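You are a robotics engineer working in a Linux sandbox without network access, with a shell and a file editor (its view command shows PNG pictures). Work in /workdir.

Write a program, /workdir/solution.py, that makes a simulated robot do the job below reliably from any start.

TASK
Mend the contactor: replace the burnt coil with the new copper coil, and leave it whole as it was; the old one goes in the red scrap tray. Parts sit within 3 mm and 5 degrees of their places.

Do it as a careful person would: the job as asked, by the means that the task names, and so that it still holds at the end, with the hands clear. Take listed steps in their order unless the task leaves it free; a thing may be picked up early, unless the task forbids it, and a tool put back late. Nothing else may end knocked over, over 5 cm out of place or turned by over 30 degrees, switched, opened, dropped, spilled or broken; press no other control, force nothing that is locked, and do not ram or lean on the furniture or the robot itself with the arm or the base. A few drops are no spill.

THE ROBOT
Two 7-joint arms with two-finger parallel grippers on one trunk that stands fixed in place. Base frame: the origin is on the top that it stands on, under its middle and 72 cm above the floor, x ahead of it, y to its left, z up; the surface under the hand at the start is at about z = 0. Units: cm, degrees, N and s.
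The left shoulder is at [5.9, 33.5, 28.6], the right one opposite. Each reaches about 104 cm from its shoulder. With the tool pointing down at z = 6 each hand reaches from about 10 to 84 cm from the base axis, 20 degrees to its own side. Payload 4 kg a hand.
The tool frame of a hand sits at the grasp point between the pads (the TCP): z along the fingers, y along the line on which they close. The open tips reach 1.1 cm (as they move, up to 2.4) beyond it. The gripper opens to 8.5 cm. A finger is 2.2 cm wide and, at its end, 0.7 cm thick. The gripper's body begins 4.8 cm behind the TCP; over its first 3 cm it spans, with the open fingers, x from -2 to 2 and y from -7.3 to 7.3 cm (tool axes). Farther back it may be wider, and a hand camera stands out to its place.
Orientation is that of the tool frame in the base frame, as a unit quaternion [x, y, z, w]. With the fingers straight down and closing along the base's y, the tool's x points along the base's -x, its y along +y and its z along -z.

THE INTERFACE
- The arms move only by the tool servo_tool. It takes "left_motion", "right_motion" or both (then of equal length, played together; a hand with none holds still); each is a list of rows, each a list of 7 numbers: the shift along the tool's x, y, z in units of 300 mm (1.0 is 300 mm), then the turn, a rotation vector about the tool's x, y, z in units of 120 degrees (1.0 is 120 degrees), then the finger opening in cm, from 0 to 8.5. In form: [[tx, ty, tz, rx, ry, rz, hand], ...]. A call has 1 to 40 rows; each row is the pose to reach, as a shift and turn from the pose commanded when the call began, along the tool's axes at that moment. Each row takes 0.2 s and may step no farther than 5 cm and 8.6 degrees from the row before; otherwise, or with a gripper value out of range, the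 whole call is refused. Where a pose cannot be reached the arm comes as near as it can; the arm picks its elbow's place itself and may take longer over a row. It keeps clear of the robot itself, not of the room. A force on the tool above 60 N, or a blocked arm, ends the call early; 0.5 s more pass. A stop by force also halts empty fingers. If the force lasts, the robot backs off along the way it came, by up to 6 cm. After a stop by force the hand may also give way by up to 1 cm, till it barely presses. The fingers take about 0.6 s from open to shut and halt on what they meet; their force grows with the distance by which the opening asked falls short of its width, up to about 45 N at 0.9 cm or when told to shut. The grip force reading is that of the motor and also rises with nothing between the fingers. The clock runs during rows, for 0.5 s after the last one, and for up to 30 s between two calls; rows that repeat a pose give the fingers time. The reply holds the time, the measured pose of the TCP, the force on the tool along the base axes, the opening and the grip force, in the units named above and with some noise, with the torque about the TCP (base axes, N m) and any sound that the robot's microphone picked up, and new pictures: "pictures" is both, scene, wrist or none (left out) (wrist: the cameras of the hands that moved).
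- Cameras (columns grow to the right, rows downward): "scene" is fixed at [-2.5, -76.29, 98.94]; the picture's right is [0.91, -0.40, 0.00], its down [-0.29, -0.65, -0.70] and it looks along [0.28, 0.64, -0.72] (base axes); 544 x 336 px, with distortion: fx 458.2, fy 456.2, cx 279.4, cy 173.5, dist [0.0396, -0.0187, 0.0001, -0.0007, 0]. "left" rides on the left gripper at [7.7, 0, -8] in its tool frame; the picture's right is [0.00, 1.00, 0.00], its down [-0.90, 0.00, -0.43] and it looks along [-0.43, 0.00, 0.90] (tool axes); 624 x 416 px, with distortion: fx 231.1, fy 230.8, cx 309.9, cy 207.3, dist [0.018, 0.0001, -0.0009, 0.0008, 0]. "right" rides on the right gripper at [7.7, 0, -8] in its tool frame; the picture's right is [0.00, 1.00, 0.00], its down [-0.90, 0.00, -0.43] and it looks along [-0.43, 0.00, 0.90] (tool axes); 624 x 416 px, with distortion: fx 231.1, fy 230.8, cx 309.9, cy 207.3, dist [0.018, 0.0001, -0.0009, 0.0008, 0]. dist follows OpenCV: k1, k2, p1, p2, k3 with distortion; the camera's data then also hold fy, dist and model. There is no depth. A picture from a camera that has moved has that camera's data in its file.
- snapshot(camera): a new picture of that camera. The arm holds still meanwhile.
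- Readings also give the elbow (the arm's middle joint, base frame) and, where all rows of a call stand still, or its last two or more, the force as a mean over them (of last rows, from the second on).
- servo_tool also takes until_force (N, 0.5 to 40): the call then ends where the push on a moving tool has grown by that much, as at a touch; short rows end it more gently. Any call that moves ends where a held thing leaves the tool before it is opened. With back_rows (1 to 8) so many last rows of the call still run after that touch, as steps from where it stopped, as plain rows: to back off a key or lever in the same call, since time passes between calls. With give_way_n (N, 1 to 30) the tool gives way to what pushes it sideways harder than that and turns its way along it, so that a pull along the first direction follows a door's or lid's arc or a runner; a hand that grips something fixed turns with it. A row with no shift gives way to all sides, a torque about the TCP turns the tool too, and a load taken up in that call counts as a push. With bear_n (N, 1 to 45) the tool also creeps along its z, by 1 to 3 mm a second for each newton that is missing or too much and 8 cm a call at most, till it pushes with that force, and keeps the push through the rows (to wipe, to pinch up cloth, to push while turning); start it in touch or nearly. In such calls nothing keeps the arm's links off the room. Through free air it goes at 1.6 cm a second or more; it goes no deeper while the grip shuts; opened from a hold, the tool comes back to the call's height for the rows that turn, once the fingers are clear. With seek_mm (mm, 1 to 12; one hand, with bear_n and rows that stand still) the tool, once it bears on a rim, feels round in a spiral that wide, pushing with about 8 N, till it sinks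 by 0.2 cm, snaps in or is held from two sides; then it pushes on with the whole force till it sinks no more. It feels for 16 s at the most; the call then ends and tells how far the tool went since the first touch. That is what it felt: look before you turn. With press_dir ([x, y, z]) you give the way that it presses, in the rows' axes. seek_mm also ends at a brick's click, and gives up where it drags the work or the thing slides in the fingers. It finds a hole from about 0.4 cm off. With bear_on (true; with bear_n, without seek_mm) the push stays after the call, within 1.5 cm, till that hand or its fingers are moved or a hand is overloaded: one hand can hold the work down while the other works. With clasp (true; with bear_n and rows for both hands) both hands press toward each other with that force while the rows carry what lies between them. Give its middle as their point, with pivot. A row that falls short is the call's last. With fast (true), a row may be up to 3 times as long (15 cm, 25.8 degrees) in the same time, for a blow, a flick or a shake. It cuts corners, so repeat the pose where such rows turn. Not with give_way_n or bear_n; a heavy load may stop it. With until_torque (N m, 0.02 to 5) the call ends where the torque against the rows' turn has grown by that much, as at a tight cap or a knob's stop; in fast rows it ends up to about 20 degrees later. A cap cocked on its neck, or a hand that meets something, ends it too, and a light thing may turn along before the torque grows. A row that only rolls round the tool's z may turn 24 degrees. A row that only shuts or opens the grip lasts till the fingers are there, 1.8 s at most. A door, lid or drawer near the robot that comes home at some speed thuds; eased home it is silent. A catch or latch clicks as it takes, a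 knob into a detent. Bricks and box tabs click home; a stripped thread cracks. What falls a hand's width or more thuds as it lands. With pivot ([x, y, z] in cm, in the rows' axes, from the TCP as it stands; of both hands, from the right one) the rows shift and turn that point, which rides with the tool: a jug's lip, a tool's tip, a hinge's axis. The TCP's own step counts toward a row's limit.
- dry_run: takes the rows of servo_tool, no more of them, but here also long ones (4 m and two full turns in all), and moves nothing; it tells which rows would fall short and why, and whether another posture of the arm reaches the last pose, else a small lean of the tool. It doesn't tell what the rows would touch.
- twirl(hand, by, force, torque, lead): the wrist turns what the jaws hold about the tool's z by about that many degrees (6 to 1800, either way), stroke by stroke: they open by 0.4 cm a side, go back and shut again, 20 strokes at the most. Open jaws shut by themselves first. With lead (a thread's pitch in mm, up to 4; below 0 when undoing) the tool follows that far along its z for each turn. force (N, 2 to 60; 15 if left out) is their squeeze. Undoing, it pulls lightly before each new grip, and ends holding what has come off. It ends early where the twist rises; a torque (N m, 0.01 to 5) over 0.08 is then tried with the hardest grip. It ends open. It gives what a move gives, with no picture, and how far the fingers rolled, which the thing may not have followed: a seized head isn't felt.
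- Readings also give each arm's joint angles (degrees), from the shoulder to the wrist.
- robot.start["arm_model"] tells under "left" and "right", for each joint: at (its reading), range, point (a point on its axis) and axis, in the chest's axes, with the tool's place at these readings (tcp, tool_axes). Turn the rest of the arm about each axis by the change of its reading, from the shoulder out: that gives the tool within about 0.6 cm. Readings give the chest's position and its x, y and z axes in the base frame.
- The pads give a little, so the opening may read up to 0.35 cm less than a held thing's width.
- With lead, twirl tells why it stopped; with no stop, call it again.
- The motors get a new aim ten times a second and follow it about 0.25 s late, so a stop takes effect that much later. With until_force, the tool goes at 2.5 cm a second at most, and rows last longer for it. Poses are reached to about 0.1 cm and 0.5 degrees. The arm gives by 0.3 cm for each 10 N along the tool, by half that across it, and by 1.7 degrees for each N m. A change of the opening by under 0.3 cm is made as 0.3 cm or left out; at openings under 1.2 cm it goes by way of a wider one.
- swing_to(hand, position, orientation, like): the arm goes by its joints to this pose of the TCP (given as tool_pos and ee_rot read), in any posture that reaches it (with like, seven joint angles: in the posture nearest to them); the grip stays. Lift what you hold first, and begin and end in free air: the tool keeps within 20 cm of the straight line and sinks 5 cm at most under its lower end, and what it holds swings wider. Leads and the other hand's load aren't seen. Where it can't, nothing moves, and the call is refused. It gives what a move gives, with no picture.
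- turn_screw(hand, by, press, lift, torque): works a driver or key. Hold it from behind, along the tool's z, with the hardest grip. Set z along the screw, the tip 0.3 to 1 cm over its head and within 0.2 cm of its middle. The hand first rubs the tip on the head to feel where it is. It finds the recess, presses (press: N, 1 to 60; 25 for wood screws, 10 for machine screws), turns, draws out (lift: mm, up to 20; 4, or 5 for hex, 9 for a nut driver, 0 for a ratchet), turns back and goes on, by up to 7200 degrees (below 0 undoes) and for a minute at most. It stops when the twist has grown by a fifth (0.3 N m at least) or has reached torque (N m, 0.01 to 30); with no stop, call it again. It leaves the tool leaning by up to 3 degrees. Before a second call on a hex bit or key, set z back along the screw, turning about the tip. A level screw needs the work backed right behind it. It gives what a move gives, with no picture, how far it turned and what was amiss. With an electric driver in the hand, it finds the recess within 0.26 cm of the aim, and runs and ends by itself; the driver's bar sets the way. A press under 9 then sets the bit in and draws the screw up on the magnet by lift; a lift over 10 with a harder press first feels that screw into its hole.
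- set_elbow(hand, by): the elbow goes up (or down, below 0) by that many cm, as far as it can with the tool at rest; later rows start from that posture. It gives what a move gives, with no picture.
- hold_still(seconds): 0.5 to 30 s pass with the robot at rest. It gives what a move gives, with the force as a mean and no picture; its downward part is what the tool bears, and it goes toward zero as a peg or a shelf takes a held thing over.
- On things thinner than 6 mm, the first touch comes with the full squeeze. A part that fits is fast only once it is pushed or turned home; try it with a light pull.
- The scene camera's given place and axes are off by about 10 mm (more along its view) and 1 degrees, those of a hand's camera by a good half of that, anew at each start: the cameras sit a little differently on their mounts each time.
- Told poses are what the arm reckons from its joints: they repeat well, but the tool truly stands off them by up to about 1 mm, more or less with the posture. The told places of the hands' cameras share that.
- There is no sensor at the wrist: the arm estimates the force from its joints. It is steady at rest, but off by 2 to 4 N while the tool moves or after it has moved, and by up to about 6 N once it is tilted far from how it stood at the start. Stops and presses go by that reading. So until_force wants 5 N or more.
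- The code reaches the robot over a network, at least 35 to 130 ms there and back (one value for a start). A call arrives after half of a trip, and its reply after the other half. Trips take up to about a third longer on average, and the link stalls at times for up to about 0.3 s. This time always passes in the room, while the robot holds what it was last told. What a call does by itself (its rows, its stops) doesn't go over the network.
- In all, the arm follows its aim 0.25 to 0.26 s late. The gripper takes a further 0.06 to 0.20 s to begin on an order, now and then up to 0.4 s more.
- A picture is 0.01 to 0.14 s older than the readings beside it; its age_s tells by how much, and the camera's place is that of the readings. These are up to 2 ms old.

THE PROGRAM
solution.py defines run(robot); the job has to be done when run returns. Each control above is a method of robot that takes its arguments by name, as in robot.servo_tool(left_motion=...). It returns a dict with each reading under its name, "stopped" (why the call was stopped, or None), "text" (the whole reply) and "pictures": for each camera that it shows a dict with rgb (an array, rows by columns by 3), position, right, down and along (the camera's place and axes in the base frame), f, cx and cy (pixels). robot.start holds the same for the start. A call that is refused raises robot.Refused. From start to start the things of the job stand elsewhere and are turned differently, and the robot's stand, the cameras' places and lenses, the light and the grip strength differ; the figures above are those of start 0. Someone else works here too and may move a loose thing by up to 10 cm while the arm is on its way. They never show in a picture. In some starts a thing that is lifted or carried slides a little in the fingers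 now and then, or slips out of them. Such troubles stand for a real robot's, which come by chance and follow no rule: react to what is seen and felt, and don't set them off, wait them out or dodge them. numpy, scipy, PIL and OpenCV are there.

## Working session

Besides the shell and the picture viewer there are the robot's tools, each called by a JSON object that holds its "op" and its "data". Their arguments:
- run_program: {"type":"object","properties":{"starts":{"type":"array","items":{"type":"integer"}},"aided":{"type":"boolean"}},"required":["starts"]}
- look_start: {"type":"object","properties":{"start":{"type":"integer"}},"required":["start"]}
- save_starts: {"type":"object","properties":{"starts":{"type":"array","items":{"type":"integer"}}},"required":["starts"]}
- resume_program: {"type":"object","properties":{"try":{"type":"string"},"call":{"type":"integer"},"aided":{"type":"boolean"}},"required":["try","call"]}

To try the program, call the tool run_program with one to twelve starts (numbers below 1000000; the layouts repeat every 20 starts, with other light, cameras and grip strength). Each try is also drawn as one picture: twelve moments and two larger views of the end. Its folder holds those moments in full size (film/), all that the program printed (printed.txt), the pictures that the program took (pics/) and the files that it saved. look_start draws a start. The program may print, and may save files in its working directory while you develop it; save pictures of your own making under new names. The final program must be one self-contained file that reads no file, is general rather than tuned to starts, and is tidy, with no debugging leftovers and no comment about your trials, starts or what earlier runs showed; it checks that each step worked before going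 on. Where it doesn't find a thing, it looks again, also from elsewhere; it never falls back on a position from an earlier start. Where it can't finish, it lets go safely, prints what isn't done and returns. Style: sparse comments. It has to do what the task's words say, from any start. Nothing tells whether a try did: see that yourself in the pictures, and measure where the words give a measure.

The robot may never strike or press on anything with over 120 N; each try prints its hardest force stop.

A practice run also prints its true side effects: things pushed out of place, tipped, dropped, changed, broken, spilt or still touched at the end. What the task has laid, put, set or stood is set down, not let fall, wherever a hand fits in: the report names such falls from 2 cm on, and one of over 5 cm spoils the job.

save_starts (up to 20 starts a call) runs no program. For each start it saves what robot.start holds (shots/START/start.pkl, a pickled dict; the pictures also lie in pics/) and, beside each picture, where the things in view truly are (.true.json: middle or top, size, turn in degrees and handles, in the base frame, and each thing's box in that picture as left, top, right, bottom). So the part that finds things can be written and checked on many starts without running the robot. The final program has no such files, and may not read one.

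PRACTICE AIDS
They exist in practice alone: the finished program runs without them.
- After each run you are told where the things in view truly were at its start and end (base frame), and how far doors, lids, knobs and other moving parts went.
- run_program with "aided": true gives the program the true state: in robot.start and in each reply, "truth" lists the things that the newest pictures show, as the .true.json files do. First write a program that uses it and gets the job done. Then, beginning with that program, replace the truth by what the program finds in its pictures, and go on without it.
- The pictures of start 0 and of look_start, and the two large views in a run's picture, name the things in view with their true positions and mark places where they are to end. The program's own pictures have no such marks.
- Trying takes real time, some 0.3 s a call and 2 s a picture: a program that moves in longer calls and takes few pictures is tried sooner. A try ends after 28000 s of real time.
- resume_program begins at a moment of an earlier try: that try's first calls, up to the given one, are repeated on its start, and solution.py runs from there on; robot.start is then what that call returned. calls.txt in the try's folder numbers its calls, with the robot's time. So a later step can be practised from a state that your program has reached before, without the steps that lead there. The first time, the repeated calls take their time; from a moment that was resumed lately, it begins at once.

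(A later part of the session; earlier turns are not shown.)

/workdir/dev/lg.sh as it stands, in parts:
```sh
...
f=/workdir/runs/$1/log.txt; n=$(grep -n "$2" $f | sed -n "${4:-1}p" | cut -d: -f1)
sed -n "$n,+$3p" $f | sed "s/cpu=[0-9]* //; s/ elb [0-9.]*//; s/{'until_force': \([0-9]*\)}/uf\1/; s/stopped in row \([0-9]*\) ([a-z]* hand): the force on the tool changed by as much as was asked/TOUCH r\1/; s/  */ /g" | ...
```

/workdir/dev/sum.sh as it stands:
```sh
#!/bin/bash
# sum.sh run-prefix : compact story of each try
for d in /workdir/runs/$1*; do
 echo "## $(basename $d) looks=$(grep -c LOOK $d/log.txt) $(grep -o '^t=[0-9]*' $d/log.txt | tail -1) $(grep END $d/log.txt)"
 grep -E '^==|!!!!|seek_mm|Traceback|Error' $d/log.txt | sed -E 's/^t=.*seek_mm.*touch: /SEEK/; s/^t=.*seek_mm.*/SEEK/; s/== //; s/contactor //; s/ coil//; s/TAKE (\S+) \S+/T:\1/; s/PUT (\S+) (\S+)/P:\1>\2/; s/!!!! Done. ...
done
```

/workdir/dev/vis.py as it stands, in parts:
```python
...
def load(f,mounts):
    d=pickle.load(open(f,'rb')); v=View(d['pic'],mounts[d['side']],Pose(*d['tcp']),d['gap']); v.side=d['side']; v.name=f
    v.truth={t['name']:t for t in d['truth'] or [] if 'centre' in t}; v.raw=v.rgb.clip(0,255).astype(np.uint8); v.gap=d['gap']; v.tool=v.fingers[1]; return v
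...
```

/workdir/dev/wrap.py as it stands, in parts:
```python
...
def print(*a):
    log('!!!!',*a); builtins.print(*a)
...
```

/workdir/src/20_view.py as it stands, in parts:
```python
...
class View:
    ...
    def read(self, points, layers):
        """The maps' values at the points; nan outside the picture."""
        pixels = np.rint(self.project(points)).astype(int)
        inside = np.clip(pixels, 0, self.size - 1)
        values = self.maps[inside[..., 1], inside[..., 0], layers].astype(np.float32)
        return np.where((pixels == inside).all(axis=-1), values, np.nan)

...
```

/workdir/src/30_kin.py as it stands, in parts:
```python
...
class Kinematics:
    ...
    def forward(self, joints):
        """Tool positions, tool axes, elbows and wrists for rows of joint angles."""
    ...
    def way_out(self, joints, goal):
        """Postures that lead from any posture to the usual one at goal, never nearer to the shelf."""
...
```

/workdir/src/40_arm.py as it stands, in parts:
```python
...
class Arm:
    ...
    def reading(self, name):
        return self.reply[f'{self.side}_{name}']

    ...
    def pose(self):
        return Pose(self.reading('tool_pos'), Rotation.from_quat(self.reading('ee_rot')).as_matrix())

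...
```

```bash
cd /workdir; dev/sum.sh 017; grep -h letters runs/017*/log.txt | awk '{print $2,$4}' | tr '\n' ';'; echo; grep -h "   load" runs/017*/log.txt | awk '{print $2,$3,$4,$5,$6}' | sed 's/coil //' | awk '{print $1,$2}' | sort | awk '{a[$1]=a[$1]" "substr($2,3)} END{for(k in a)print k,a[k]}'; ls runs/017_start1; cat runs/017_start1/printed.txt
```

```text
## 017_start1 looks=46 t=344 END cpu 43
FIND scrap tray FIND new T:head PULL head P:head>aside T:spring P:spring>aside T:burnt P:burnt>scrap T:new P:new>seat T:spring P:spring>seat T:head P:head>seat REVIEW DONE 

## 017_start14 looks=46 t=347 END cpu 43
FIND scrap tray FIND new T:head PULL head P:head>aside T:spring P:spring>aside T:burnt P:burnt>scrap T:new P:new>seat T:spring P:spring>seat T:head P:head>seat REVIEW DONE 

## 017_start60 looks=46 t=365 END cpu 44
FIND scrap tray FIND new T:head PULL head P:head>aside T:spring P:spring>aside T:burnt P:burnt>scrap T:new P:new>seat T:spring P:spring>seat T:head P:head>seat REVIEW DONE 

## 017_start7 looks=46 t=353 END cpu 43
FIND scrap tray FIND new T:head PULL head P:head>aside T:spring P:spring>aside T:burnt P:burnt>scrap T:new P:new>seat T:spring P:spring>seat T:head P:head>seat REVIEW DONE 

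0.96 0.67;0.96 0.68;0.80 0.51;0.95 0.61;0.95 0.60;0.79 0.41;0.97 0.64;0.97 0.65;0.78 0.41;0.95 0.59;0.95 0.60;0.81 0.44;
new  .69 .72 .73 .77 .80 .80 .82 .82 .84 .85 .86 .86
spring  .61 .62 .62 .63 .63 .65 .66 .66 .67 .68 .68 .68 .69 .69 .69 .70 .71 .73 .74 .77
head  .27 .67 .67 .68 .69 .69 .69 .70 .70 .70 .71 .72 .72 .72 .72 .73 .75 .76 .77 .78
burnt  .31 .56 .64 .72 .73 .74 .75 .75
001.pkl
002.pkl
003.pkl
004.pkl
005.pkl
006.pkl
007.pkl
008.pkl
009.pkl
010.pkl
011.pkl
012.pkl
013.pkl
014.pkl
015.pkl
016.pkl
017.pkl
018.pkl
019.pkl
020.pkl
021.pkl
022.pkl
023.pkl
024.pkl
025.pkl
026.pkl
027.pkl
028.pkl
029.pkl
030.pkl
031.pkl
032.pkl
033.pkl
034.pkl
035.pkl
036.pkl
037.pkl
038.pkl
039.pkl
040.pkl
041.pkl
042.pkl
043.pkl
044.pkl
045.pkl
046.pkl
calls.txt
film
film.png
log.txt
pics
printed.txt
solution.py
Done: the new coil is in, the contactor is closed and the burnt coil is in the scrap tray.
```

View /workdir/runs/017_start7/film.png

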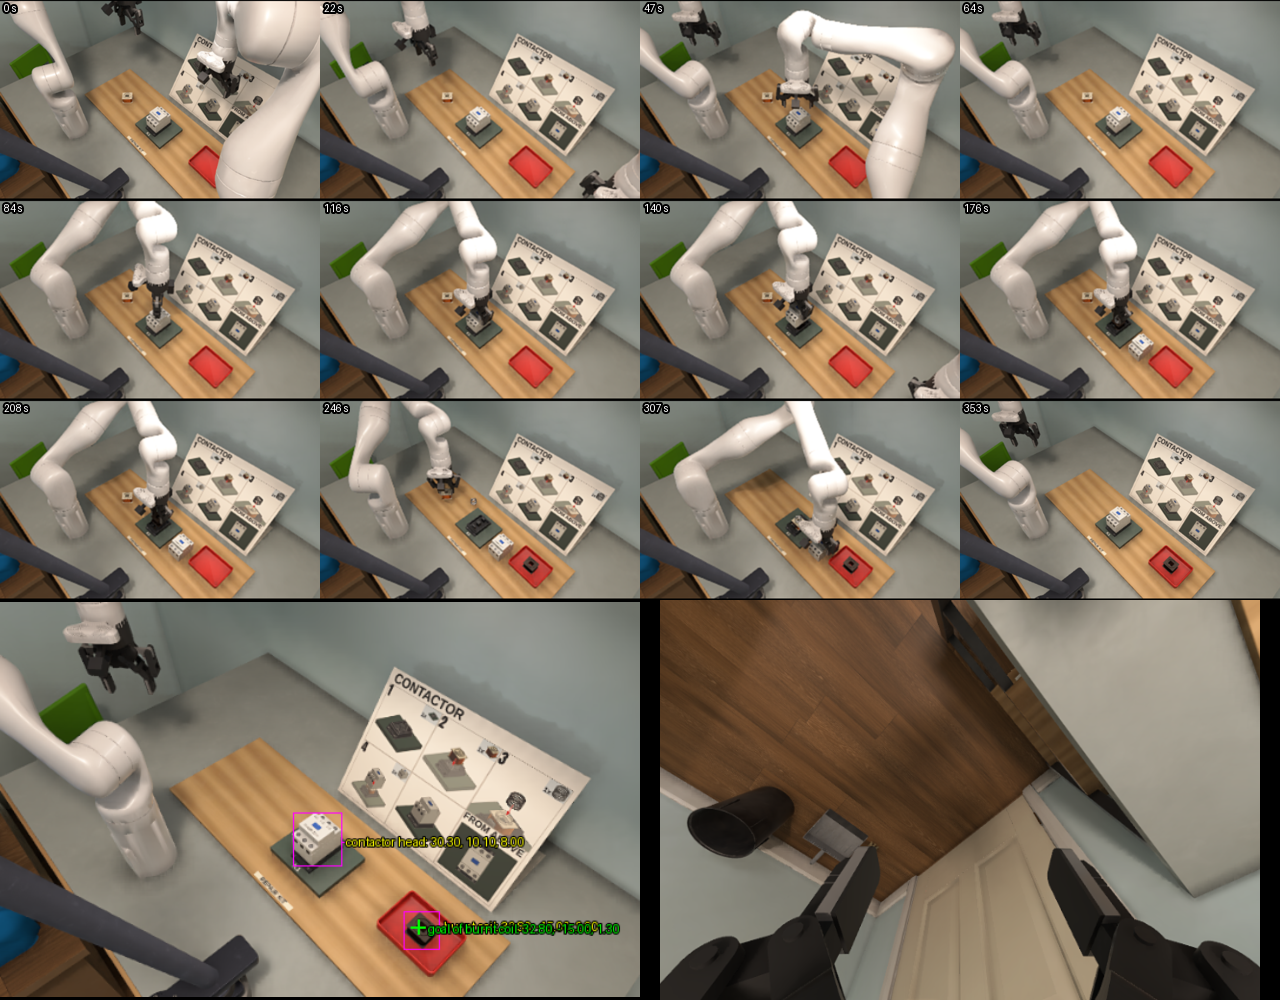

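{"op": "run_program", "data": {"starts": [100,102,103,104,105,106,108,109,110,111,112,113], "aided": true}}

```text
start 100: the program ran to its end; ended at 528 s after 315 calls; force stops 0; side effects: none; picture: runs/018_start100/film.png
truly, at the start (base frame, cm): new copper coil middle [34.7, 23.2, 2.5], turned 24.0 degrees; contactor head middle [35.3, 0.0, 8.0], turned -90.0 degrees; red scrap tray top [37.8, -25.0, 1.3], turned -90.0 degrees; contactor leaflet middle [62.1, -0.6, 13.3], turned -87.0 degrees; red scrap tray middle [37.8, -25.0, 2.0], turned -90.0 degrees; contactor base middle [35.3, 0.0, 3.3], turned -90.0 degrees; repair kit board middle [35.8, 0.0, 0.5], turned -90.0 degrees
truly, at the end (base frame, cm): contactor head middle [35.3, 0.1, 8.0], turned -90.0 degrees; burnt coil middle [37.9, -25.1, 2.9], turned -90.0 degrees; red scrap tray top [37.8, -25.0, 1.3], turned -90.0 degrees; red scrap tray middle [37.8, -25.0, 2.0], turned -90.0 degrees
Setback: the new coil slipped out of the fingers.
Setback: the spring slipped out of the fingers.
Done: the new coil is in, the contactor is closed and the burnt coil is in the scrap tray.

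start 102: the program ran to its end; ended at 370 s after 204 calls; force stops 1, the hardest at 78 N; side effects: none; picture: runs/018_start102/film.png
truly, at the start (base frame, cm): new copper coil middle [22.5, 25.9, 2.5], turned 122.0 degrees; contactor head middle [25.3, 0.0, 8.0], turned -90.0 degrees; red scrap tray top [27.8, -25.0, 1.3], turned -90.0 degrees; contactor leaflet middle [51.4, 3.7, 13.3], turned -91.0 degrees; contactor base middle [25.3, 0.0, 3.3], turned -90.0 degrees; red scrap tray middle [27.8, -25.0, 2.0], turned -90.0 degrees; repair kit board middle [25.8, 0.0, 0.5], turned -90.0 degrees
truly, at the end (base frame, cm): return spring middle [25.2, 0.1, 7.2], turned -90.0 degrees; contactor head middle [25.2, 0.0, 8.0], turned -89.0 degrees; burnt coil middle [27.8, -24.9, 2.9], turned -90.0 degrees; red scrap tray top [27.8, -25.0, 1.3], turned -90.0 degrees; red scrap tray middle [27.8, -25.0, 2.0], turned -90.0 degrees
Setback: the left arm was stopped on its way.
Done: the new coil is in, the contactor is closed and the burnt coil is in the scrap tray.

start 103: the program ran to its end; ended at 424 s after 248 calls; force stops 0; side effects: none; picture: runs/018_start103/film.png
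truly, at the start (base frame, cm): new copper coil middle [27.2, 18.5, 2.5], turned -50.0 degrees; contactor head middle [30.3, 5.0, 8.0], turned -90.0 degrees; red scrap tray top [32.8, -20.0, 1.3], turned -90.0 degrees; contactor leaflet middle [57.3, -2.4, 13.3], turned -90.0 degrees; red scrap tray middle [32.8, -20.0, 2.0], turned -90.0 degrees; contactor base middle [30.3, 5.0, 3.3], turned -90.0 degrees; repair kit board middle [30.8, 5.0, 0.5], turned -90.0 degrees; spares board middle [37.2, -20.0, 70.5], turned -90.0 degrees; links middle [38.0, -12.2, 71.7], turned 0.0 degrees
truly, at the end (base frame, cm): contactor head middle [30.3, 5.1, 8.0], turned -90.0 degrees; burnt coil middle [32.7, -20.1, 2.9], turned -90.0 degrees; red scrap tray top [32.8, -20.0, 1.3], turned -90.0 degrees; red scrap tray middle [32.8, -20.0, 2.0], turned -90.0 degrees
Setback: the head is not where it was.
Done: the new coil is in, the contactor is closed and the burnt coil is in the scrap tray.

start 104: the program crashed; ended at 679 s after 392 calls; force stops 0; side effects: none; picture: runs/018_start104/film.png
truly, at the start (base frame, cm): new copper coil middle [29.6, 17.5, 2.5], turned -7.0 degrees; contactor head middle [30.3, 5.0, 8.0], turned -90.0 degrees; red scrap tray top [32.8, -20.0, 1.3], turned -90.0 degrees; contactor leaflet middle [56.6, 2.2, 13.3], turned -93.0 degrees; red scrap tray middle [32.8, -20.0, 2.0], turned -90.0 degrees; contactor base middle [30.3, 5.0, 3.3], turned -90.0 degrees; repair kit board middle [30.8, 5.0, 0.5], turned -90.0 degrees
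truly, at the end (base frame, cm): contactor head middle [30.3, 5.1, 8.0], turned -90.0 degrees; burnt coil middle [32.9, -20.0, 2.9], turned -90.0 degrees; red scrap tray top [32.8, -20.0, 1.3], turned -90.0 degrees; red scrap tray middle [32.8, -20.0, 2.0], turned -90.0 degrees; contactor base middle [30.3, 5.0, 3.3], turned -90.0 degrees; repair kit board middle [30.8, 5.0, 0.5], turned -90.0 degrees; contactor leaflet middle [56.6, 2.2, 13.3], turned -93.0 degrees
Setback: the spring did not stay as it was put.
Setback: the spring is not where it was.
Setback: the spring is not where it was.
Setback: the spring did not stay as it was put.
Setback: the spring is not where it was.
too many looks

start 105: the program ran to its end; ended at 522 s after 286 calls; force stops 0; side effects: none; picture: runs/018_start105/film.png
truly, at the start (base frame, cm): new copper coil middle [35.0, 25.0, 2.5], turned -61.0 degrees; contactor head middle [35.3, 10.0, 8.0], turned -90.0 degrees; red scrap tray top [37.8, -15.0, 1.3], turned -90.0 degrees; red scrap tray middle [37.8, -15.0, 2.0], turned -90.0 degrees; contactor base middle [35.3, 10.0, 3.3], turned -90.0 degrees; contactor leaflet middle [60.6, 4.1, 13.3], turned -90.0 degrees; repair kit board middle [35.8, 10.0, 0.5], turned -90.0 degrees
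truly, at the end (base frame, cm): contactor head middle [35.3, 10.0, 8.0], turned -90.0 degrees; burnt coil middle [37.8, -15.0, 2.9], turned -90.0 degrees; red scrap tray top [37.8, -15.0, 1.3], turned -90.0 degrees
Setback: the new coil slipped out of the fingers.
Setback: the new coil slipped out of the fingers.
Done: the new coil is in, the contactor is closed and the burnt coil is in the scrap tray.

start 106: the program ran to its end; ended at 1045 s after 401 calls; force stops 0; side effects: none; picture: runs/018_start106/film.png
truly, at the start (base frame, cm): new copper coil middle [30.5, 21.2, 2.5], turned -52.0 degrees; contactor head middle [25.3, -5.0, 8.0], turned -90.0 degrees; red scrap tray top [27.8, -30.0, 1.3], turned -90.0 degrees; contactor leaflet middle [51.6, 2.6, 13.3], turned -90.0 degrees; red scrap tray middle [27.8, -30.0, 2.0], turned -90.0 degrees; contactor base middle [25.3, -5.0, 3.3], turned -90.0 degrees; repair kit board middle [25.8, -5.0, 0.5], turned -90.0 degrees
truly, at the end (base frame, cm): new copper coil middle [30.5, 21.2, 2.5], turned -52.0 degrees; return spring middle [24.9, -16.5, 1.9], turned 107.0 degrees; contactor head middle [24.7, 8.6, 4.3], turned -90.0 degrees; burnt coil middle [25.3, -5.0, 5.0], turned -90.0 degrees; red scrap tray top [27.8, -30.0, 1.3], turned -90.0 degrees; red scrap tray middle [27.8, -30.0, 2.0], turned -90.0 degrees; contactor base middle [25.3, -5.0, 3.3], turned -90.0 degrees; repair kit board middle [25.8, -5.0, 0.5], turned -90.0 degrees; contactor leaflet middle [51.6, 2.6, 13.3], turned -90.0 degrees
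Setback: the spring slipped out of the fingers.
Setback: the burnt coil slipped out of the fingers.
Setback: the left hand did not get to where it was sent.
Setback: the left hand did not get to where it was sent.
Setback: the left hand did not get to where it was sent.
Setback: the left hand did not get to where it was sent.
Setback: the left hand did not get to where it was sent.
Stopped: trying again did not help.
Not done: the burnt coil is not in the scrap tray.
Not done: the new coil is not fitted in the mended contactor.
Not done: the spring is not fitted in the mended contactor.
Not done: the head is not fitted in the mended contactor.

start 108: the program ran to its end; ended at 439 s after 244 calls; force stops 0; side effects: none; picture: runs/018_start108/film.png
truly, at the start (base frame, cm): new copper coil middle [37.1, 22.9, 2.5], turned -165.0 degrees; contactor head middle [30.3, 0.0, 8.0], turned -90.0 degrees; red scrap tray top [32.8, -25.0, 1.3], turned -90.0 degrees; contactor leaflet middle [55.9, -10.6, 13.3], turned -89.0 degrees; red scrap tray middle [32.8, -25.0, 2.0], turned -90.0 degrees; contactor base middle [30.3, 0.0, 3.3], turned -90.0 degrees; repair kit board middle [30.8, 0.0, 0.5], turned -90.0 degrees
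truly, at the end (base frame, cm): new copper coil middle [30.3, -0.1, 5.0], turned -90.0 degrees; return spring middle [30.3, 0.0, 7.2], turned -92.0 degrees; contactor head middle [30.3, 0.0, 8.0], turned -90.0 degrees; burnt coil middle [32.9, -25.0, 2.9], turned -90.0 degrees; red scrap tray top [32.8, -25.0, 1.3], turned -90.0 degrees; red scrap tray middle [32.8, -25.0, 2.0], turned -90.0 degrees
Setback: the head is not where it was.
Done: the new coil is in, the contactor is closed and the burnt coil is in the scrap tray.

start 109: the program ran to its end; ended at 339 s after 193 calls; force stops 0; side effects: none; picture: runs/018_start109/film.png
truly, at the start (base frame, cm): new copper coil middle [30.1, 30.2, 2.5], turned -23.0 degrees; contactor head middle [30.3, 5.0, 8.0], turned -90.0 degrees; red scrap tray top [32.8, -20.0, 1.3], turned -90.0 degrees; contactor leaflet middle [56.8, -0.9, 13.3], turned -94.0 degrees; contactor base middle [30.3, 5.0, 3.3], turned -90.0 degrees; red scrap tray middle [32.8, -20.0, 2.0], turned -90.0 degrees; repair kit board middle [30.8, 5.0, 0.5], turned -90.0 degrees
truly, at the end (base frame, cm): contactor head middle [30.3, 5.0, 8.0], turned -90.0 degrees; burnt coil middle [32.9, -19.9, 2.9], turned -90.0 degrees; red scrap tray top [32.8, -20.0, 1.3], turned -90.0 degrees; red scrap tray middle [32.8, -20.0, 2.0], turned -90.0 degrees
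Done: the new coil is in, the contactor is closed and the burnt coil is in the scrap tray.

start 110: the program ran to its end; ended at 443 s after 254 calls; force stops 0; side effects: none; picture: runs/018_start110/film.png
truly, at the start (base frame, cm): new copper coil middle [43.8, 40.4, 2.5], turned 15.0 degrees; contactor head middle [35.3, 15.0, 8.0], turned -90.0 degrees; red scrap tray top [37.8, -10.0, 1.3], turned -90.0 degrees; contactor base middle [35.3, 15.0, 3.3], turned -90.0 degrees; red scrap tray middle [37.8, -10.0, 2.0], turned -90.0 degrees; repair kit board middle [35.8, 15.0, 0.5], turned -90.0 degrees; contactor leaflet middle [61.3, 18.7, 13.3], turned -91.0 degrees
truly, at the end (base frame, cm): contactor head middle [35.3, 15.0, 8.0], turned -90.0 degrees; burnt coil middle [37.8, -9.9, 2.9], turned -90.0 degrees; red scrap tray top [37.8, -10.0, 1.3], turned -90.0 degrees
Setback: the new coil is not where it was.
Done: the new coil is in, the contactor is closed and the burnt coil is in the scrap tray.

start 111: the program ran to its end; ended at 519 s after 207 calls; force stops 0; side effects: none; picture: runs/018_start111/film.png
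truly, at the start (base frame, cm): new copper coil middle [30.6, 35.0, 2.5], turned 131.0 degrees; contactor head middle [35.3, 15.0, 8.0], turned -90.0 degrees; red scrap tray top [37.8, -10.0, 1.3], turned -90.0 degrees; contactor base middle [35.3, 15.0, 3.3], turned -90.0 degrees; red scrap tray middle [37.8, -10.0, 2.0], turned -90.0 degrees; repair kit board middle [35.8, 15.0, 0.5], turned -90.0 degrees; contactor leaflet middle [62.2, 11.6, 13.3], turned -93.0 degrees
truly, at the end (base frame, cm): new copper coil middle [30.6, 35.0, 2.5], turned 131.0 degrees; return spring middle [38.6, 27.0, 1.9], turned -90.0 degrees; contactor head middle [34.6, 1.9, 4.3], turned -90.0 degrees; burnt coil middle [35.3, 15.1, 5.0], turned -91.0 degrees; red scrap tray top [37.8, -10.0, 1.3], turned -90.0 degrees
Setback: the burnt coil slipped out of the fingers.
Stopped: the burnt coil is not to be found.
Not done: the burnt coil is not in the scrap tray.
Not done: the new coil is not fitted in the mended contactor.
Not done: the spring is not fitted in the mended contactor.
Not done: the head is not fitted in the mended contactor.

start 112: the program ran to its end; ended at 633 s after 334 calls; force stops 0; side effects: none; picture: runs/018_start112/film.png
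truly, at the start (base frame, cm): new copper coil middle [24.6, 32.8, 2.5], turned -66.0 degrees; contactor head middle [25.3, 15.0, 8.0], turned -90.0 degrees; red scrap tray top [27.8, -10.0, 1.3], turned -90.0 degrees; contactor leaflet middle [51.9, 16.3, 13.3], turned -93.0 degrees; red scrap tray middle [27.8, -10.0, 2.0], turned -90.0 degrees; contactor base middle [25.3, 15.0, 3.3], turned -90.0 degrees; repair kit board middle [25.8, 15.0, 0.5], turned -90.0 degrees
truly, at the end (base frame, cm): contactor head middle [25.3, 15.0, 8.0], turned -90.0 degrees; burnt coil middle [27.7, -10.0, 2.9], turned -90.0 degrees; red scrap tray top [27.8, -10.0, 1.3], turned -90.0 degrees
Setback: the spring slipped out of the fingers.
Setback: the spring is not where it was.
Done: the new coil is in, the contactor is closed and the burnt coil is in the scrap tray.

start 113: the program crashed; ended at 792 s after 440 calls; force stops 0; side effects: none; picture: runs/018_start113/film.png
truly, at the start (base frame, cm): new copper coil middle [34.4, 24.9, 2.5], turned 136.0 degrees; contactor head middle [25.3, 0.0, 8.0], turned -90.0 degrees; red scrap tray top [27.8, -25.0, 1.3], turned -90.0 degrees; contactor leaflet middle [50.4, 6.4, 13.3], turned -89.0 degrees; red scrap tray middle [27.8, -25.0, 2.0], turned -90.0 degrees; contactor base middle [25.3, 0.0, 3.3], turned -90.0 degrees; repair kit board middle [25.8, 0.0, 0.5], turned -90.0 degrees
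truly, at the end (base frame, cm): new copper coil middle [33.2, -12.8, 2.8], turned 90.0 degrees; return spring middle [24.7, -12.0, 1.9], turned -90.0 degrees; contactor head middle [24.6, 13.6, 4.3], turned -90.0 degrees; burnt coil middle [27.8, -25.0, 2.9], turned -90.0 degrees; red scrap tray top [27.8, -25.0, 1.3], turned -90.0 degrees; red scrap tray middle [27.8, -25.0, 2.0], turned -90.0 degrees; contactor base middle [25.3, 0.0, 3.3], turned -90.0 degrees; repair kit board middle [25.8, 0.0, 0.5], turned -90.0 degrees; contactor leaflet middle [50.4, 6.4, 13.3], turned -89.0 degrees
Setback: the new coil slipped out of the fingers.
Setback: the new coil slipped out of the fingers.
solution.py:1553: UserWarning: Gimbal lock detected. Setting third angle to zero since it is not possible to uniquely determine all angles.
  wrap(Bench,'find',pre=lambda s,t,*a:log('== FIND',t.name),post=lambda s,r,R,t,*a:log('   found',t.name,vs(t)))
too many looks
```

```bash
cd /workdir; dev/sum.sh 018 | sed 's/Setback: //g; s/FIND scrap tray FIND new T:head PULL head//; s/out of the fingers//g' | grep -v '^$'; echo; for d in runs/018*; do grep -B4 -A1 "slipped out" $d/log.txt | grep -E "TRUTH|^t=" | sed "s/cpu=[0-9]* //; s/ elb [0-9.]*//; s/ypr.*F/F/; s/  */ /g" | cut -c1-150 | sed "s/^/$(basename $d | cut -c10-) /"; done
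```

```text
## 018_start100 looks=71 t=528 END cpu 62
 P:head>aside T:spring P:spring>aside T:burnt P:burnt>scrap T:new P:new>seat !!!! the new slipped . REVIEW FIND new T:new P:new>seat T:spring P:spring>seat !!!! the spring slipped . REVIEW FIND spring T:spring P:spring>seat T:head P:head>seat REVIEW DONE 
## 018_start102 looks=46 t=370 END cpu 46
!!!! the left arm was stopped on its way.  P:head>aside T:spring P:spring>aside T:burnt P:burnt>scrap T:new P:new>seat T:spring P:spring>seat T:head P:head>seat REVIEW DONE 
## 018_start103 looks=65 t=424 END cpu 62
 P:head>aside T:spring P:spring>aside T:burnt P:burnt>scrap T:new P:new>seat T:spring P:spring>seat P:spring>aside P:spring>aside T:spring P:spring>seat T:head !!!! the head is not where it was. REVIEW FIND head T:head P:head>seat REVIEW DONE 
## 018_start104 looks=111 t=679 
 P:head>aside T:spring P:spring>aside T:burnt P:burnt>scrap T:new P:new>seat T:spring P:spring>seat P:spring>aside !!!! the spring did not stay as it was put. REVIEW FIND spring T:spring !!!! the spring is not where it was. REVIEW FIND spring T:spring !!!! the spring is not where it was. REVIEW FIND spring T:spring P:spring>seat P:spring>aside !!!! the spring did not stay as it was put. REVIEW FIND spring T:spring !!!! the spring is not where it was. REVIEW FIND spring T:spring P:spring>seat T:head P:head>seat REVIEW 
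## 018_start105 looks=70 t=522 END cpu 63
 P:head>aside T:spring P:spring>aside T:burnt P:burnt>scrap T:new !!!! the new slipped . REVIEW FIND new T:new !!!! the new slipped . REVIEW FIND new T:new P:new>seat T:spring P:spring>seat T:head P:head>seat REVIEW DONE 
## 018_start106 looks=105 t=1045 END cpu 416
 P:head>aside T:spring P:spring>aside !!!! the spring slipped . REVIEW FIND spring T:burnt !!!! the burnt slipped . REVIEW FIND burnt !!!! the left hand did not get to where it was sent. REVIEW FIND burnt !!!! the left hand did not get to where it was sent. REVIEW FIND burnt !!!! the left hand did not get to where it was sent. REVIEW FIND burnt !!!! the left hand did not get to where it was sent. REVIEW FIND burnt !!!! the left hand did not get to where it was sent. !!!! Stopped: trying again did not help. !!!! Not done: the burnt is not in the scrap tra
## 018_start108 looks=57 t=439 END cpu 57
 P:head>aside T:spring P:spring>aside T:burnt P:burnt>scrap T:new P:new>seat T:spring P:spring>seat T:head !!!! the head is not where it was. REVIEW FIND head T:head P:head>seat REVIEW DONE 
## 018_start109 looks=46 t=339 END cpu 45
 P:head>aside T:spring P:spring>aside T:burnt P:burnt>scrap T:new P:new>seat T:spring P:spring>seat T:head P:head>seat REVIEW DONE 
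## 018_start110 looks=63 t=444 END cpu 58
 P:head>aside T:spring P:spring>aside T:burnt P:burnt>scrap T:new !!!! the new is not where it was. REVIEW FIND new T:new P:new>seat T:spring P:spring>seat T:head P:head>seat P:head>aside T:head P:head>seat REVIEW DONE 
## 018_start111 looks=52 t=518 END cpu 164
 P:head>aside T:spring P:spring>aside T:burnt !!!! the burnt slipped . REVIEW FIND burnt !!!! Stopped: the burnt is not to be found. !!!! Not done: the burnt is not in the scrap tray. !!!! Not done: the new is not fitted in the mended contactor. !!!! Not done: the spring is not fitted in the mended contactor. !!!! Not done: the head is not fitted in the mended contactor. 
## 018_start112 looks=79 t=632 END cpu 70
 P:head>aside T:spring P:spring>aside !!!! the spring slipped . REVIEW FIND spring T:burnt P:burnt>scrap T:new P:new>seat T:spring !!!! the spring is not where it was. REVIEW FIND spring T:spring P:spring>seat T:head P:head>seat REVIEW DONE 
## 018_start113 looks=111 t=792 
 P:head>aside T:spring P:spring>aside T:burnt P:burnt>scrap T:new P:new>seat !!!! the new slipped . REVIEW FIND new T:new P:new>seat !!!! the new slipped . REVIEW FIND new T:new P:new>seat T:new P:new>seat T:new P:new>seat T:new P:new>seat T:new P:new>seat T:new P:new>seat P:new>aside T:new P:new>seat T:new P:new>seat T:new P:new>seat T:new P:new>seat T:new P:new>seat T:new P:new>seat T:new 

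100 t=236 l swing p [35.8 16.07 12.98] F [0.0, -1.1, 0.8] gap 0.0 ['stopped (left hand): the held thing left the tool; the commanded pose is now the measu
100  TRUTH new copper coil [36.5, 18.2, 2.5] -6.0 0
100 t=238 l hold_ p [35.82 16.13 12.98] F [0.0, -1.5, 0.4] gap 0.0 
100  TRUTH return spring [35.8, 12.2, 2.7] -90.0 0
100 t=364 l servo p [35.9 12.17 10.37] F [-0.3, -0.2, 0.0] gap 2.3 ['stopped in row 4 (left hand): the held thing left the tool; the commanded pose is now
100  TRUTH return spring [35.7, 12.3, 1.9] -96.0 0
100 t=366 l hold_ p [35.9 12.17 10.34] F [0.0, -0.1, 0.3] gap 2.3 
105 t=252 l servo p [35.03 25.08 4.87] F [-0.4, 0.2, 0.9] gap 4.35 
105  TRUTH new copper coil [35.0, 25.1, 2.5] -62.0 0
105 t=255 l servo {'until_force': 10} p [35.07 25.08 7.4 ] F [0.2, -0.5, -1.3] gap 2.3 ['stopped in row 10 (left hand): the held thing left the tool; the 
105  TRUTH new copper coil [35.7, 25.3, 2.5] -69.0 0
105 t=256 l hold_ p [35.07 25.07 7.39] F [0.0, -0.5, -1.3] gap 0.0 
105 t=333 l servo p [35.74 25.23 4.87] F [-0.9, 0.0, 1.9] gap 4.42 
105  TRUTH new copper coil [35.7, 25.2, 2.5] -69.0 0
105 t=336 l servo {'until_force': 10} p [35.81 25.27 7.38] F [0.0, 0.5, 1.0] gap 3.07 ['stopped in row 10 (left hand): the held thing left the tool; the c
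105  TRUTH new copper coil [35.7, 25.3, 2.5] -70.0 0
105 t=338 l hold_ p [35.79 25.25 7.37] F [0.2, 0.5, 1.1] gap 0.0 
106 t=174 l swing p [ 24.68 -14.59 12.91] F [0.7, -0.3, 1.2] gap 2.37 ['stopped (left hand): the held thing left the tool; the commanded pose is now the m
106  TRUTH return spring [24.9, -16.5, 1.9] 107.0 180
106 t=176 l hold_ p [ 24.78 -14.49 12.84] F [0.2, 0.1, 1.0] gap 2.37 
106 t=248 l servo p [25.32 -5.05 7.31] F [-0.6, -1.7, 1.8] gap 4.35 
106  TRUTH burnt coil [25.4, -5.0, 5.0] -90.0 0
106 t=250 l servo {'until_force': 10} p [25.33 -5.08 9.93] F [0.0, -0.4, -0.7] gap 3.27 ['stopped in row 10 (left hand): the held thing left the tool; the
106  TRUTH burnt coil [25.3, -5.0, 5.0] -90.0 0
106 t=252 l hold_ p [25.32 -5.07 9.92] F [0.0, -0.4, -0.7] gap 0.0 
111 t=204 l servo p [35.41 15.04 7.32] F [-0.9, 0.0, 1.3] gap 6.21 
111 t=206 l servo p [35.41 15.04 7.33] F [-1.1, 0.1, 1.2] gap 4.35 
111 t=207 l servo {'until_force': 10} p [35.48 15.08 9.22] F [-0.7, 0.6, 0.3] gap 1.56 ['stopped in row 7 (left hand): the held thing left the tool; the c
111  TRUTH burnt coil [35.3, 15.1, 5.0] -91.0 0
111 t=209 l hold_ p [35.48 15.09 9.22] F [-0.6, 0.6, 0.5] gap 0.0 
112 t=186 l swing p [32.69 26.36 13.06] F [1.7, 0.0, -0.7] gap 2.33 ['stopped (left hand): the held thing left the tool; the commanded pose is now the mea
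112  TRUTH return spring [32.6, 26.5, 1.9] -126.0 0
112 t=187 l hold_ p [32.69 26.36 13.05] F [1.8, -0.1, -0.7] gap 2.33 
113  TRUTH new copper coil [34.5, 24.7, 5.0] 136.0 0
113 t=255 l servo p [34.44 24.68 15.39] F [1.2, -0.5, 0.6] gap 2.32 ['stopped in row 5 (left hand): the held thing left the tool; the commanded pose is no
113  TRUTH new copper coil [34.5, 24.8, 2.5] 135.0 0
113 t=256 l hold_ p [34.42 24.68 15.37] F [1.1, -0.4, 0.6] gap 0.0 
113 t=347 l swing p [30.07 12.09 15.33] F [0.0, -0.3, 1.2] gap 0.0 ['stopped (left hand): the held thing left the tool; the commanded pose is now the meas
113  TRUTH new copper coil [31.6, 15.4, 2.8] 104.0 90
113  TRUTH contactor head [24.6, 13.6, 4.3] -90.0 0
113 t=348 l hold_ p [30.08 12.12 15.33] F [0.0, 0.0, 0.9] gap 0.0 
```

```bash
cd /workdir && head -24 runs/018_start102/log.txt | grep -v TRUTH | sed "s/cpu=[0-9]* //; s/  */ /g" | cut -c1-260; python - <<'EOF'
import pickle
s=pickle.load(open('shots/2/start.pkl','rb'))
for k in s:
    if k.startswith(('left','right')): print(k,s[k])
EOF
```

```text
t=3 r swing p [ 31.72 -25.26 26.51] ypr [-0. -0.2 0.2] err [-0.04 -0.07 -0.01] F [0.4, 2.1, 0.4] gap 8.51 elb 55.19 
t=14 r swing p [ 27.94 -37.96 21.97] ypr [ 0.3 0.1 -0.3] err [-0.06 0.04 -0.03] F [0.8, -0.3, -2.0] gap 8.51 elb 67.4 
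t=17 r swing p [ 27.98 -38.03 21.96] ypr [-0. 0.1 -0.1] err [-0.02 -0.03 -0.04] F [-0.6, 0.9, -0.1] gap 8.51 elb 50.4 
t=20 l swing p [48.54 25.5 25.44] ypr [ 1.1 11.3 -7.7] err [ 20.54 -12.5 3.44] F [0.8, 3.2, 1.5] gap 8.51 elb 57.5 ['stopped (left hand): the force on the tool passed its limit at 78 N (the readings are from after the stop); the commanded pose is now the measu
!!!! Setback: the left arm was stopped on its way.
t=22 r swing p [ 27.97 -38.03 21.96] ypr [-0. 0.1 -0.1] err [-0.03 -0.03 -0.04] F [0.0, 1.2, -0.2] gap 8.51 elb 50.4 
t=26 l swing p [28. 37.98 21.97] ypr [-0. 0.2 -0.1] err [-0. -0.02 -0.03] F [0.9, -0.1, -1.2] gap 8.51 elb 49.5 
t=26 l swing p [28.02 37.96 22. ] ypr [-0. 0.3 -0.1] err [ 0.02 -0.04 0. ] F [0.8, -0.1, -1.2] gap 8.51 elb 49.49 
t=29 l swing p [23.53 50.09 21.98] ypr [28.8 0.2 -0.4] err [-0.02 -0. -0.02] F [1.3, -0.7, -1.3] gap 8.51 elb 49.2 
t=30 l swing p [20.95 57.01 22.02] ypr [44.9 -0.1 -0. ] err [-0.05 0.01 0.02] F [2.4, -0.8, 0.1] gap 8.51 elb 49.62 
t=32 r swing p [ 29.47 -26.57 23.45] ypr [-0. 0.1 -0.2] err [0.04 0. 0.02] F [1.3, -0.2, 0.4] gap 8.51 elb 50.49 
t=33 r swing p [ 29.98 -21.97 23.98] ypr [-0. 0.2 -0.2] err [-0.02 0.03 -0.02] F [0.3, -0.1, -0.3] gap 8.51 elb 50.68 
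snapkeys ['stopped', 'text', 'taken', 'truth', 'pictures'] taken
 LOOK 1 right
t=36 r swing p [28.3 -7.54 21.28] ypr [-0.1 0.1 -0. ] err [0. 0.02 0.01] F [0.3, -0.9, 0.6] gap 8.51 elb 51.2 
t=38 r swing p [27.45 -0.35 19.9 ] ypr [-0.1 0.2 -0. ] err [ 0. -0.01 0. ] F [1.4, 0.8, 0.1] gap 8.51 elb 51.11 
 LOOK 2 right
left_tool_pos [42.71, 16.83, 26.11]
left_ee_rot [0.0, 1.0, 0.0, -0.001]
left_contact_force [0.0, 0.0, 0.0]
left_ft_torque [0.0, 0.0, 0.0]
left_finger_gap 8.51
left_finger_force 0.0
left_joint angles [-108.5, -50.8, -78.4, 95.8, -49.6, 95.3, -149.6]
left_elbow [15.49, 1.4, 54.7]
right_tool_pos [33.82, -16.31, 25.55]
right_ee_rot [-0.001, 1.0, 0.001, -0.001]
right_contact_force [0.0, 0.0, 0.0]
right_ft_torque [0.0, 0.0, 0.0]
right_finger_gap 8.51
right_finger_force 0.1
right_joint angles [0.0, 8.0, -34.4, 109.6, 4.9, 63.9, 143.8]
right_elbow [11.51, -33.6, 70.3]
```

View /workdir/runs/018_start102/film.png

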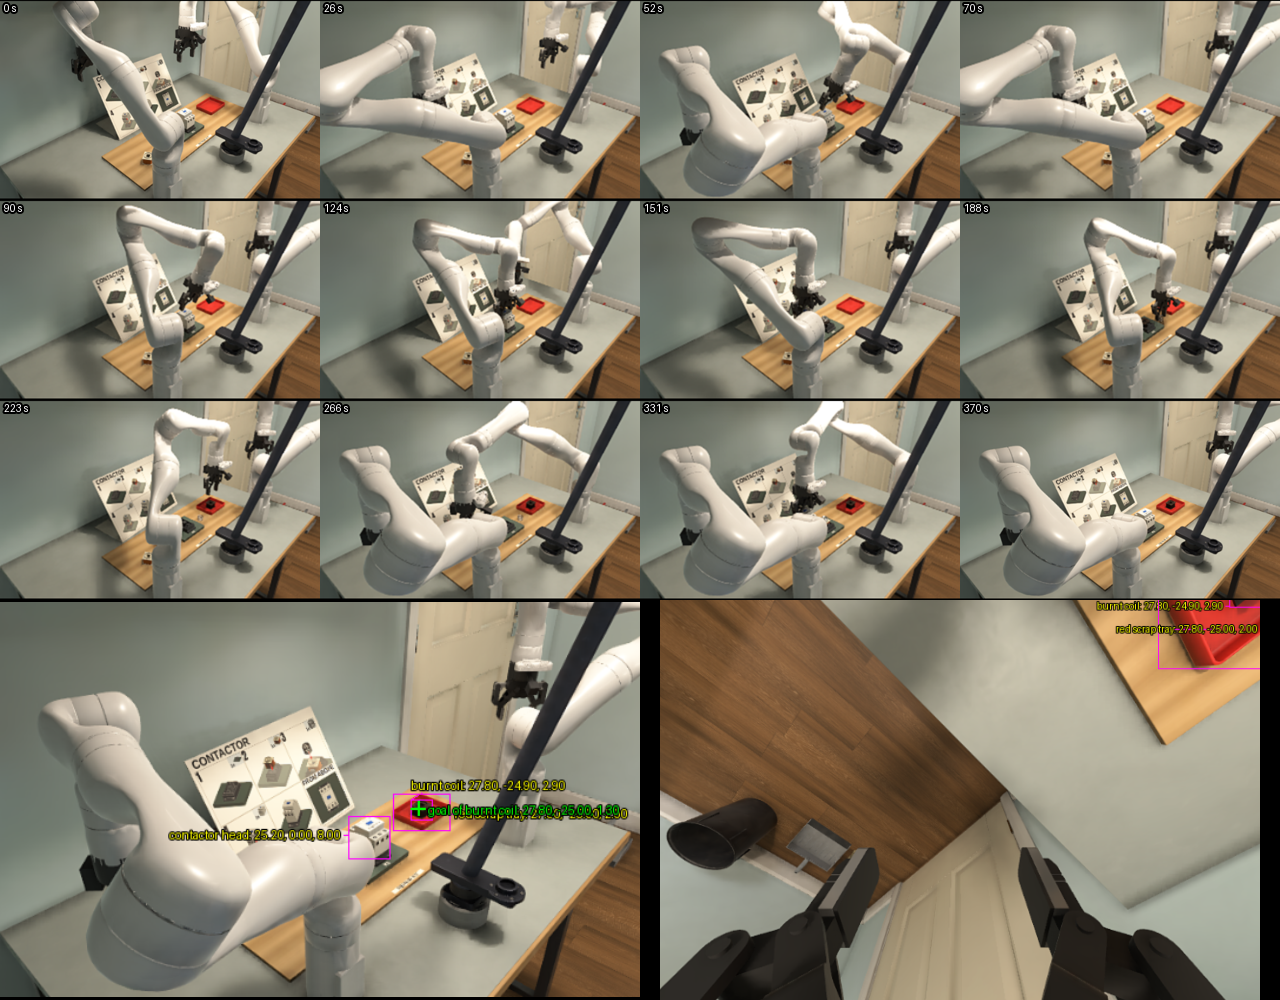

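{"op": "save_starts", "data": {"starts": [102,122,142,104,106,111,113,162,182]}}

```text
shots/102: start.pkl, pics/000_scene.true.json, pics/000_right.true.json, pics/000_left.true.json
shots/122: start.pkl, pics/000_scene.true.json, pics/000_right.true.json, pics/000_left.true.json
shots/142: start.pkl, pics/000_scene.true.json, pics/000_right.true.json, pics/000_left.true.json
shots/104: start.pkl, pics/000_scene.true.json, pics/000_right.true.json, pics/000_left.true.json
shots/106: start.pkl, pics/000_scene.true.json, pics/000_right.true.json, pics/000_left.true.json
shots/111: start.pkl, pics/000_scene.true.json, pics/000_right.true.json, pics/000_left.true.json
shots/113: start.pkl, pics/000_scene.true.json, pics/000_right.true.json, pics/000_left.true.json
shots/162: start.pkl, pics/000_scene.true.json, pics/000_right.true.json, pics/000_left.true.json
shots/182: start.pkl, pics/000_scene.true.json, pics/000_right.true.json, pics/000_left.true.json
```

```bash
cd /workdir && cat > dev/u1.py <<'EOF'
import sys,pickle,os,time,json,glob
exec(''.join(open('/workdir/src/'+f).read() for f in sorted(os.listdir('/workdir/src'))))
np.set_printoptions(suppress=True,precision=0,linewidth=200)
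class Rb: pass
for n in sys.argv[1:]:
    rb=Rb(); rb.start=pickle.load(open(f'shots/{n}/start.pkl','rb'))
    for side in ('right','left'):
        a=Arm(rb,side); q=np.array(a.reading('joint angles')); t=time.time(); W=a.model.way_out(q,a.doorstep)
        mx=[];z=[];el=[]
        for p,r in zip([q]+W,W):
            s=np.linspace(0,1,40)[:,None]; tcp,R,e,w=a.model.forward(p+s*(r-p)); mx.append(tcp[:,0].max()); z.append(tcp[:,2].min()); el.append(e[e[:,0]>22,2].max() if (e[:,0]>22).any() else 0)
        if os.environ.get('V') or max(mx)>max(a.pose.p[0],36)+1: print(n,side,a.pose.p,q,'->',[w for w in W] if os.environ.get('V') else len(W),'maxx',np.array(mx),'minz',np.array(z),'elb',np.array(el),'%.1fs'%(time.time()-t))
EOF
V=1 python dev/u1.py 102 2 122; python -c "
import pickle;s=pickle.load(open('shots/102/start.pkl','rb'));print(s['arm_model']['left']['range'])"
```

```text
102 right [ 36. -12.  31.] [158. -46.  72.  99.  44.  96.  94.] -> [array([132., -51.,  60., 118.,  42.,  92.,  98.]), array([-100.,   22., -106.,  127.,   24.,   61.,  161.]), array([ -70.,   60., -123.,  127.,   46.,   94.,  112.])] maxx [36. 32. 28.] minz [27. 21. 22.] elb [58. 57.  0.] 0.9s
102 left [59. 24. 27.] [-14.  42. -50.  66.  31.  84. 150.] -> [array([ -69.,   61., -124.,  127.,   46.,   95.,  110.])] maxx [59.] minz [22.] elb [60.] 0.9s
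2 right [ 34. -16.  26.] [  0.   8. -34. 110.   5.  64. 144.] -> [array([ -66.,   23., -100.,  121.,   25.,   65.,  135.]), array([ -69.,   61., -124.,  128.,   46.,   95.,  110.])] maxx [34. 31.] minz [23. 22.] elb [0 0] 0.9s
2 left [43. 17. 26.] [-108.  -51.  -78.   96.  -50.   95. -150.] -> [array([-106.,  -33.,  -91.,  104.,  -34.,   78., -158.]), array([ -83.,   42., -113.,  127.,   40.,   76.,  132.]), array([ -70.,   60., -123.,  127.,   46.,   94.,  111.])] maxx [43. 40. 28.] minz [25. 22. 22.] elb [0 0 0] 0.8s
122 right [ 35. -14.  23.] [  8.  12. -30. 109.   7.  60. 139.] -> [array([-61.,  12., -86., 121.,  14.,  59., 148.]), array([ -69.,   61., -124.,  128.,   46.,   95.,  110.])] maxx [35. 31.] minz [23. 22.] elb [0 0] 0.9s
122 left [34. 16. 27.] [  9.   6. -24. 107.   2.  68. 146.] -> [array([ -68.,   23., -102.,  120.,   24.,   67.,  135.]), array([ -69.,   61., -124.,  128.,   46.,   95.,  110.])] maxx [34. 31.] minz [23. 22.] elb [0 0] 0.9s
[[-175.0, 175.0], [-126.0, 126.0], [-175.0, 175.0], [2.0, 145.0], [-175.0, 175.0], [-117.0, 117.0], [-175.0, 175.0]]
```

{"op": "save_starts", "data": {"starts": [200,201,202,203,204,205,206,207,208,209,210,211,212,213,214,215,216,217,218,219]}}

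```text
shots/200: start.pkl, pics/000_scene.true.json, pics/000_right.true.json, pics/000_left.true.json
shots/201: start.pkl, pics/000_scene.true.json, pics/000_right.true.json, pics/000_left.true.json
shots/202: start.pkl, pics/000_scene.true.json, pics/000_right.true.json, pics/000_left.true.json
shots/203: start.pkl, pics/000_scene.true.json, pics/000_right.true.json, pics/000_left.true.json
shots/204: start.pkl, pics/000_scene.true.json, pics/000_right.true.json, pics/000_left.true.json
shots/205: start.pkl, pics/000_scene.true.json, pics/000_right.true.json, pics/000_left.true.json
shots/206: start.pkl, pics/000_scene.true.json, pics/000_right.true.json, pics/000_left.true.json
shots/207: start.pkl, pics/000_scene.true.json, pics/000_right.true.json, pics/000_left.true.json
shots/208: start.pkl, pics/000_scene.true.json, pics/000_right.true.json, pics/000_left.true.json
shots/209: start.pkl, pics/000_scene.true.json, pics/000_right.true.json, pics/000_left.true.json
shots/210: start.pkl, pics/000_scene.true.json, pics/000_right.true.json, pics/000_left.true.json
shots/211: start.pkl, pics/000_scene.true.json, pics/000_right.true.json, pics/000_left.true.json
shots/212: start.pkl, pics/000_scene.true.json, pics/000_right.true.json, pics/000_left.true.json
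shots/213: start.pkl, pics/000_scene.true.json, pics/000_right.true.json, pics/000_left.true.json
shots/214: start.pkl, pics/000_scene.true.json, pics/000_right.true.json, pics/000_left.true.json
shots/215: start.pkl, pics/000_scene.true.json, pics/000_right.true.json, pics/000_left.true.json
shots/216: start.pkl, pics/000_scene.true.json, pics/000_right.true.json, pics/000_left.true.json
shots/217: start.pkl, pics/000_scene.true.json, pics/000_right.true.json, pics/000_left.true.json
shots/218: start.pkl, pics/000_scene.true.json, pics/000_right.true.json, pics/000_left.true.json
shots/219: start.pkl, pics/000_scene.true.json, pics/000_right.true.json, pics/000_left.true.json
```

{"op": "save_starts", "data": {"starts": [220,221,222,223,224,225,226,227,228,229,230,231,232,233,234,235,236,237,238,239]}}

```text
shots/220: start.pkl, pics/000_scene.true.json, pics/000_right.true.json, pics/000_left.true.json
shots/221: start.pkl, pics/000_scene.true.json, pics/000_right.true.json, pics/000_left.true.json
shots/222: start.pkl, pics/000_scene.true.json, pics/000_right.true.json, pics/000_left.true.json
shots/223: start.pkl, pics/000_scene.true.json, pics/000_right.true.json, pics/000_left.true.json
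shots/224: start.pkl, pics/000_scene.true.json, pics/000_right.true.json, pics/000_left.true.json
shots/225: start.pkl, pics/000_scene.true.json, pics/000_right.true.json, pics/000_left.true.json
shots/226: start.pkl, pics/000_scene.true.json, pics/000_right.true.json, pics/000_left.true.json
shots/227: start.pkl, pics/000_scene.true.json, pics/000_right.true.json, pics/000_left.true.json
shots/228: start.pkl, pics/000_scene.true.json, pics/000_right.true.json, pics/000_left.true.json
shots/229: start.pkl, pics/000_scene.true.json, pics/000_right.true.json, pics/000_left.true.json
shots/230: start.pkl, pics/000_scene.true.json, pics/000_right.true.json, pics/000_left.true.json
shots/231: start.pkl, pics/000_scene.true.json, pics/000_right.true.json, pics/000_left.true.json
shots/232: start.pkl, pics/000_scene.true.json, pics/000_right.true.json, pics/000_left.true.json
shots/233: start.pkl, pics/000_scene.true.json, pics/000_right.true.json, pics/000_left.true.json
shots/234: start.pkl, pics/000_scene.true.json, pics/000_right.true.json, pics/000_left.true.json
shots/235: start.pkl, pics/000_scene.true.json, pics/000_right.true.json, pics/000_left.true.json
shots/236: start.pkl, pics/000_scene.true.json, pics/000_right.true.json, pics/000_left.true.json
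shots/237: start.pkl, pics/000_scene.true.json, pics/000_right.true.json, pics/000_left.true.json
shots/238: start.pkl, pics/000_scene.true.json, pics/000_right.true.json, pics/000_left.true.json
shots/239: start.pkl, pics/000_scene.true.json, pics/000_right.true.json, pics/000_left.true.json
```

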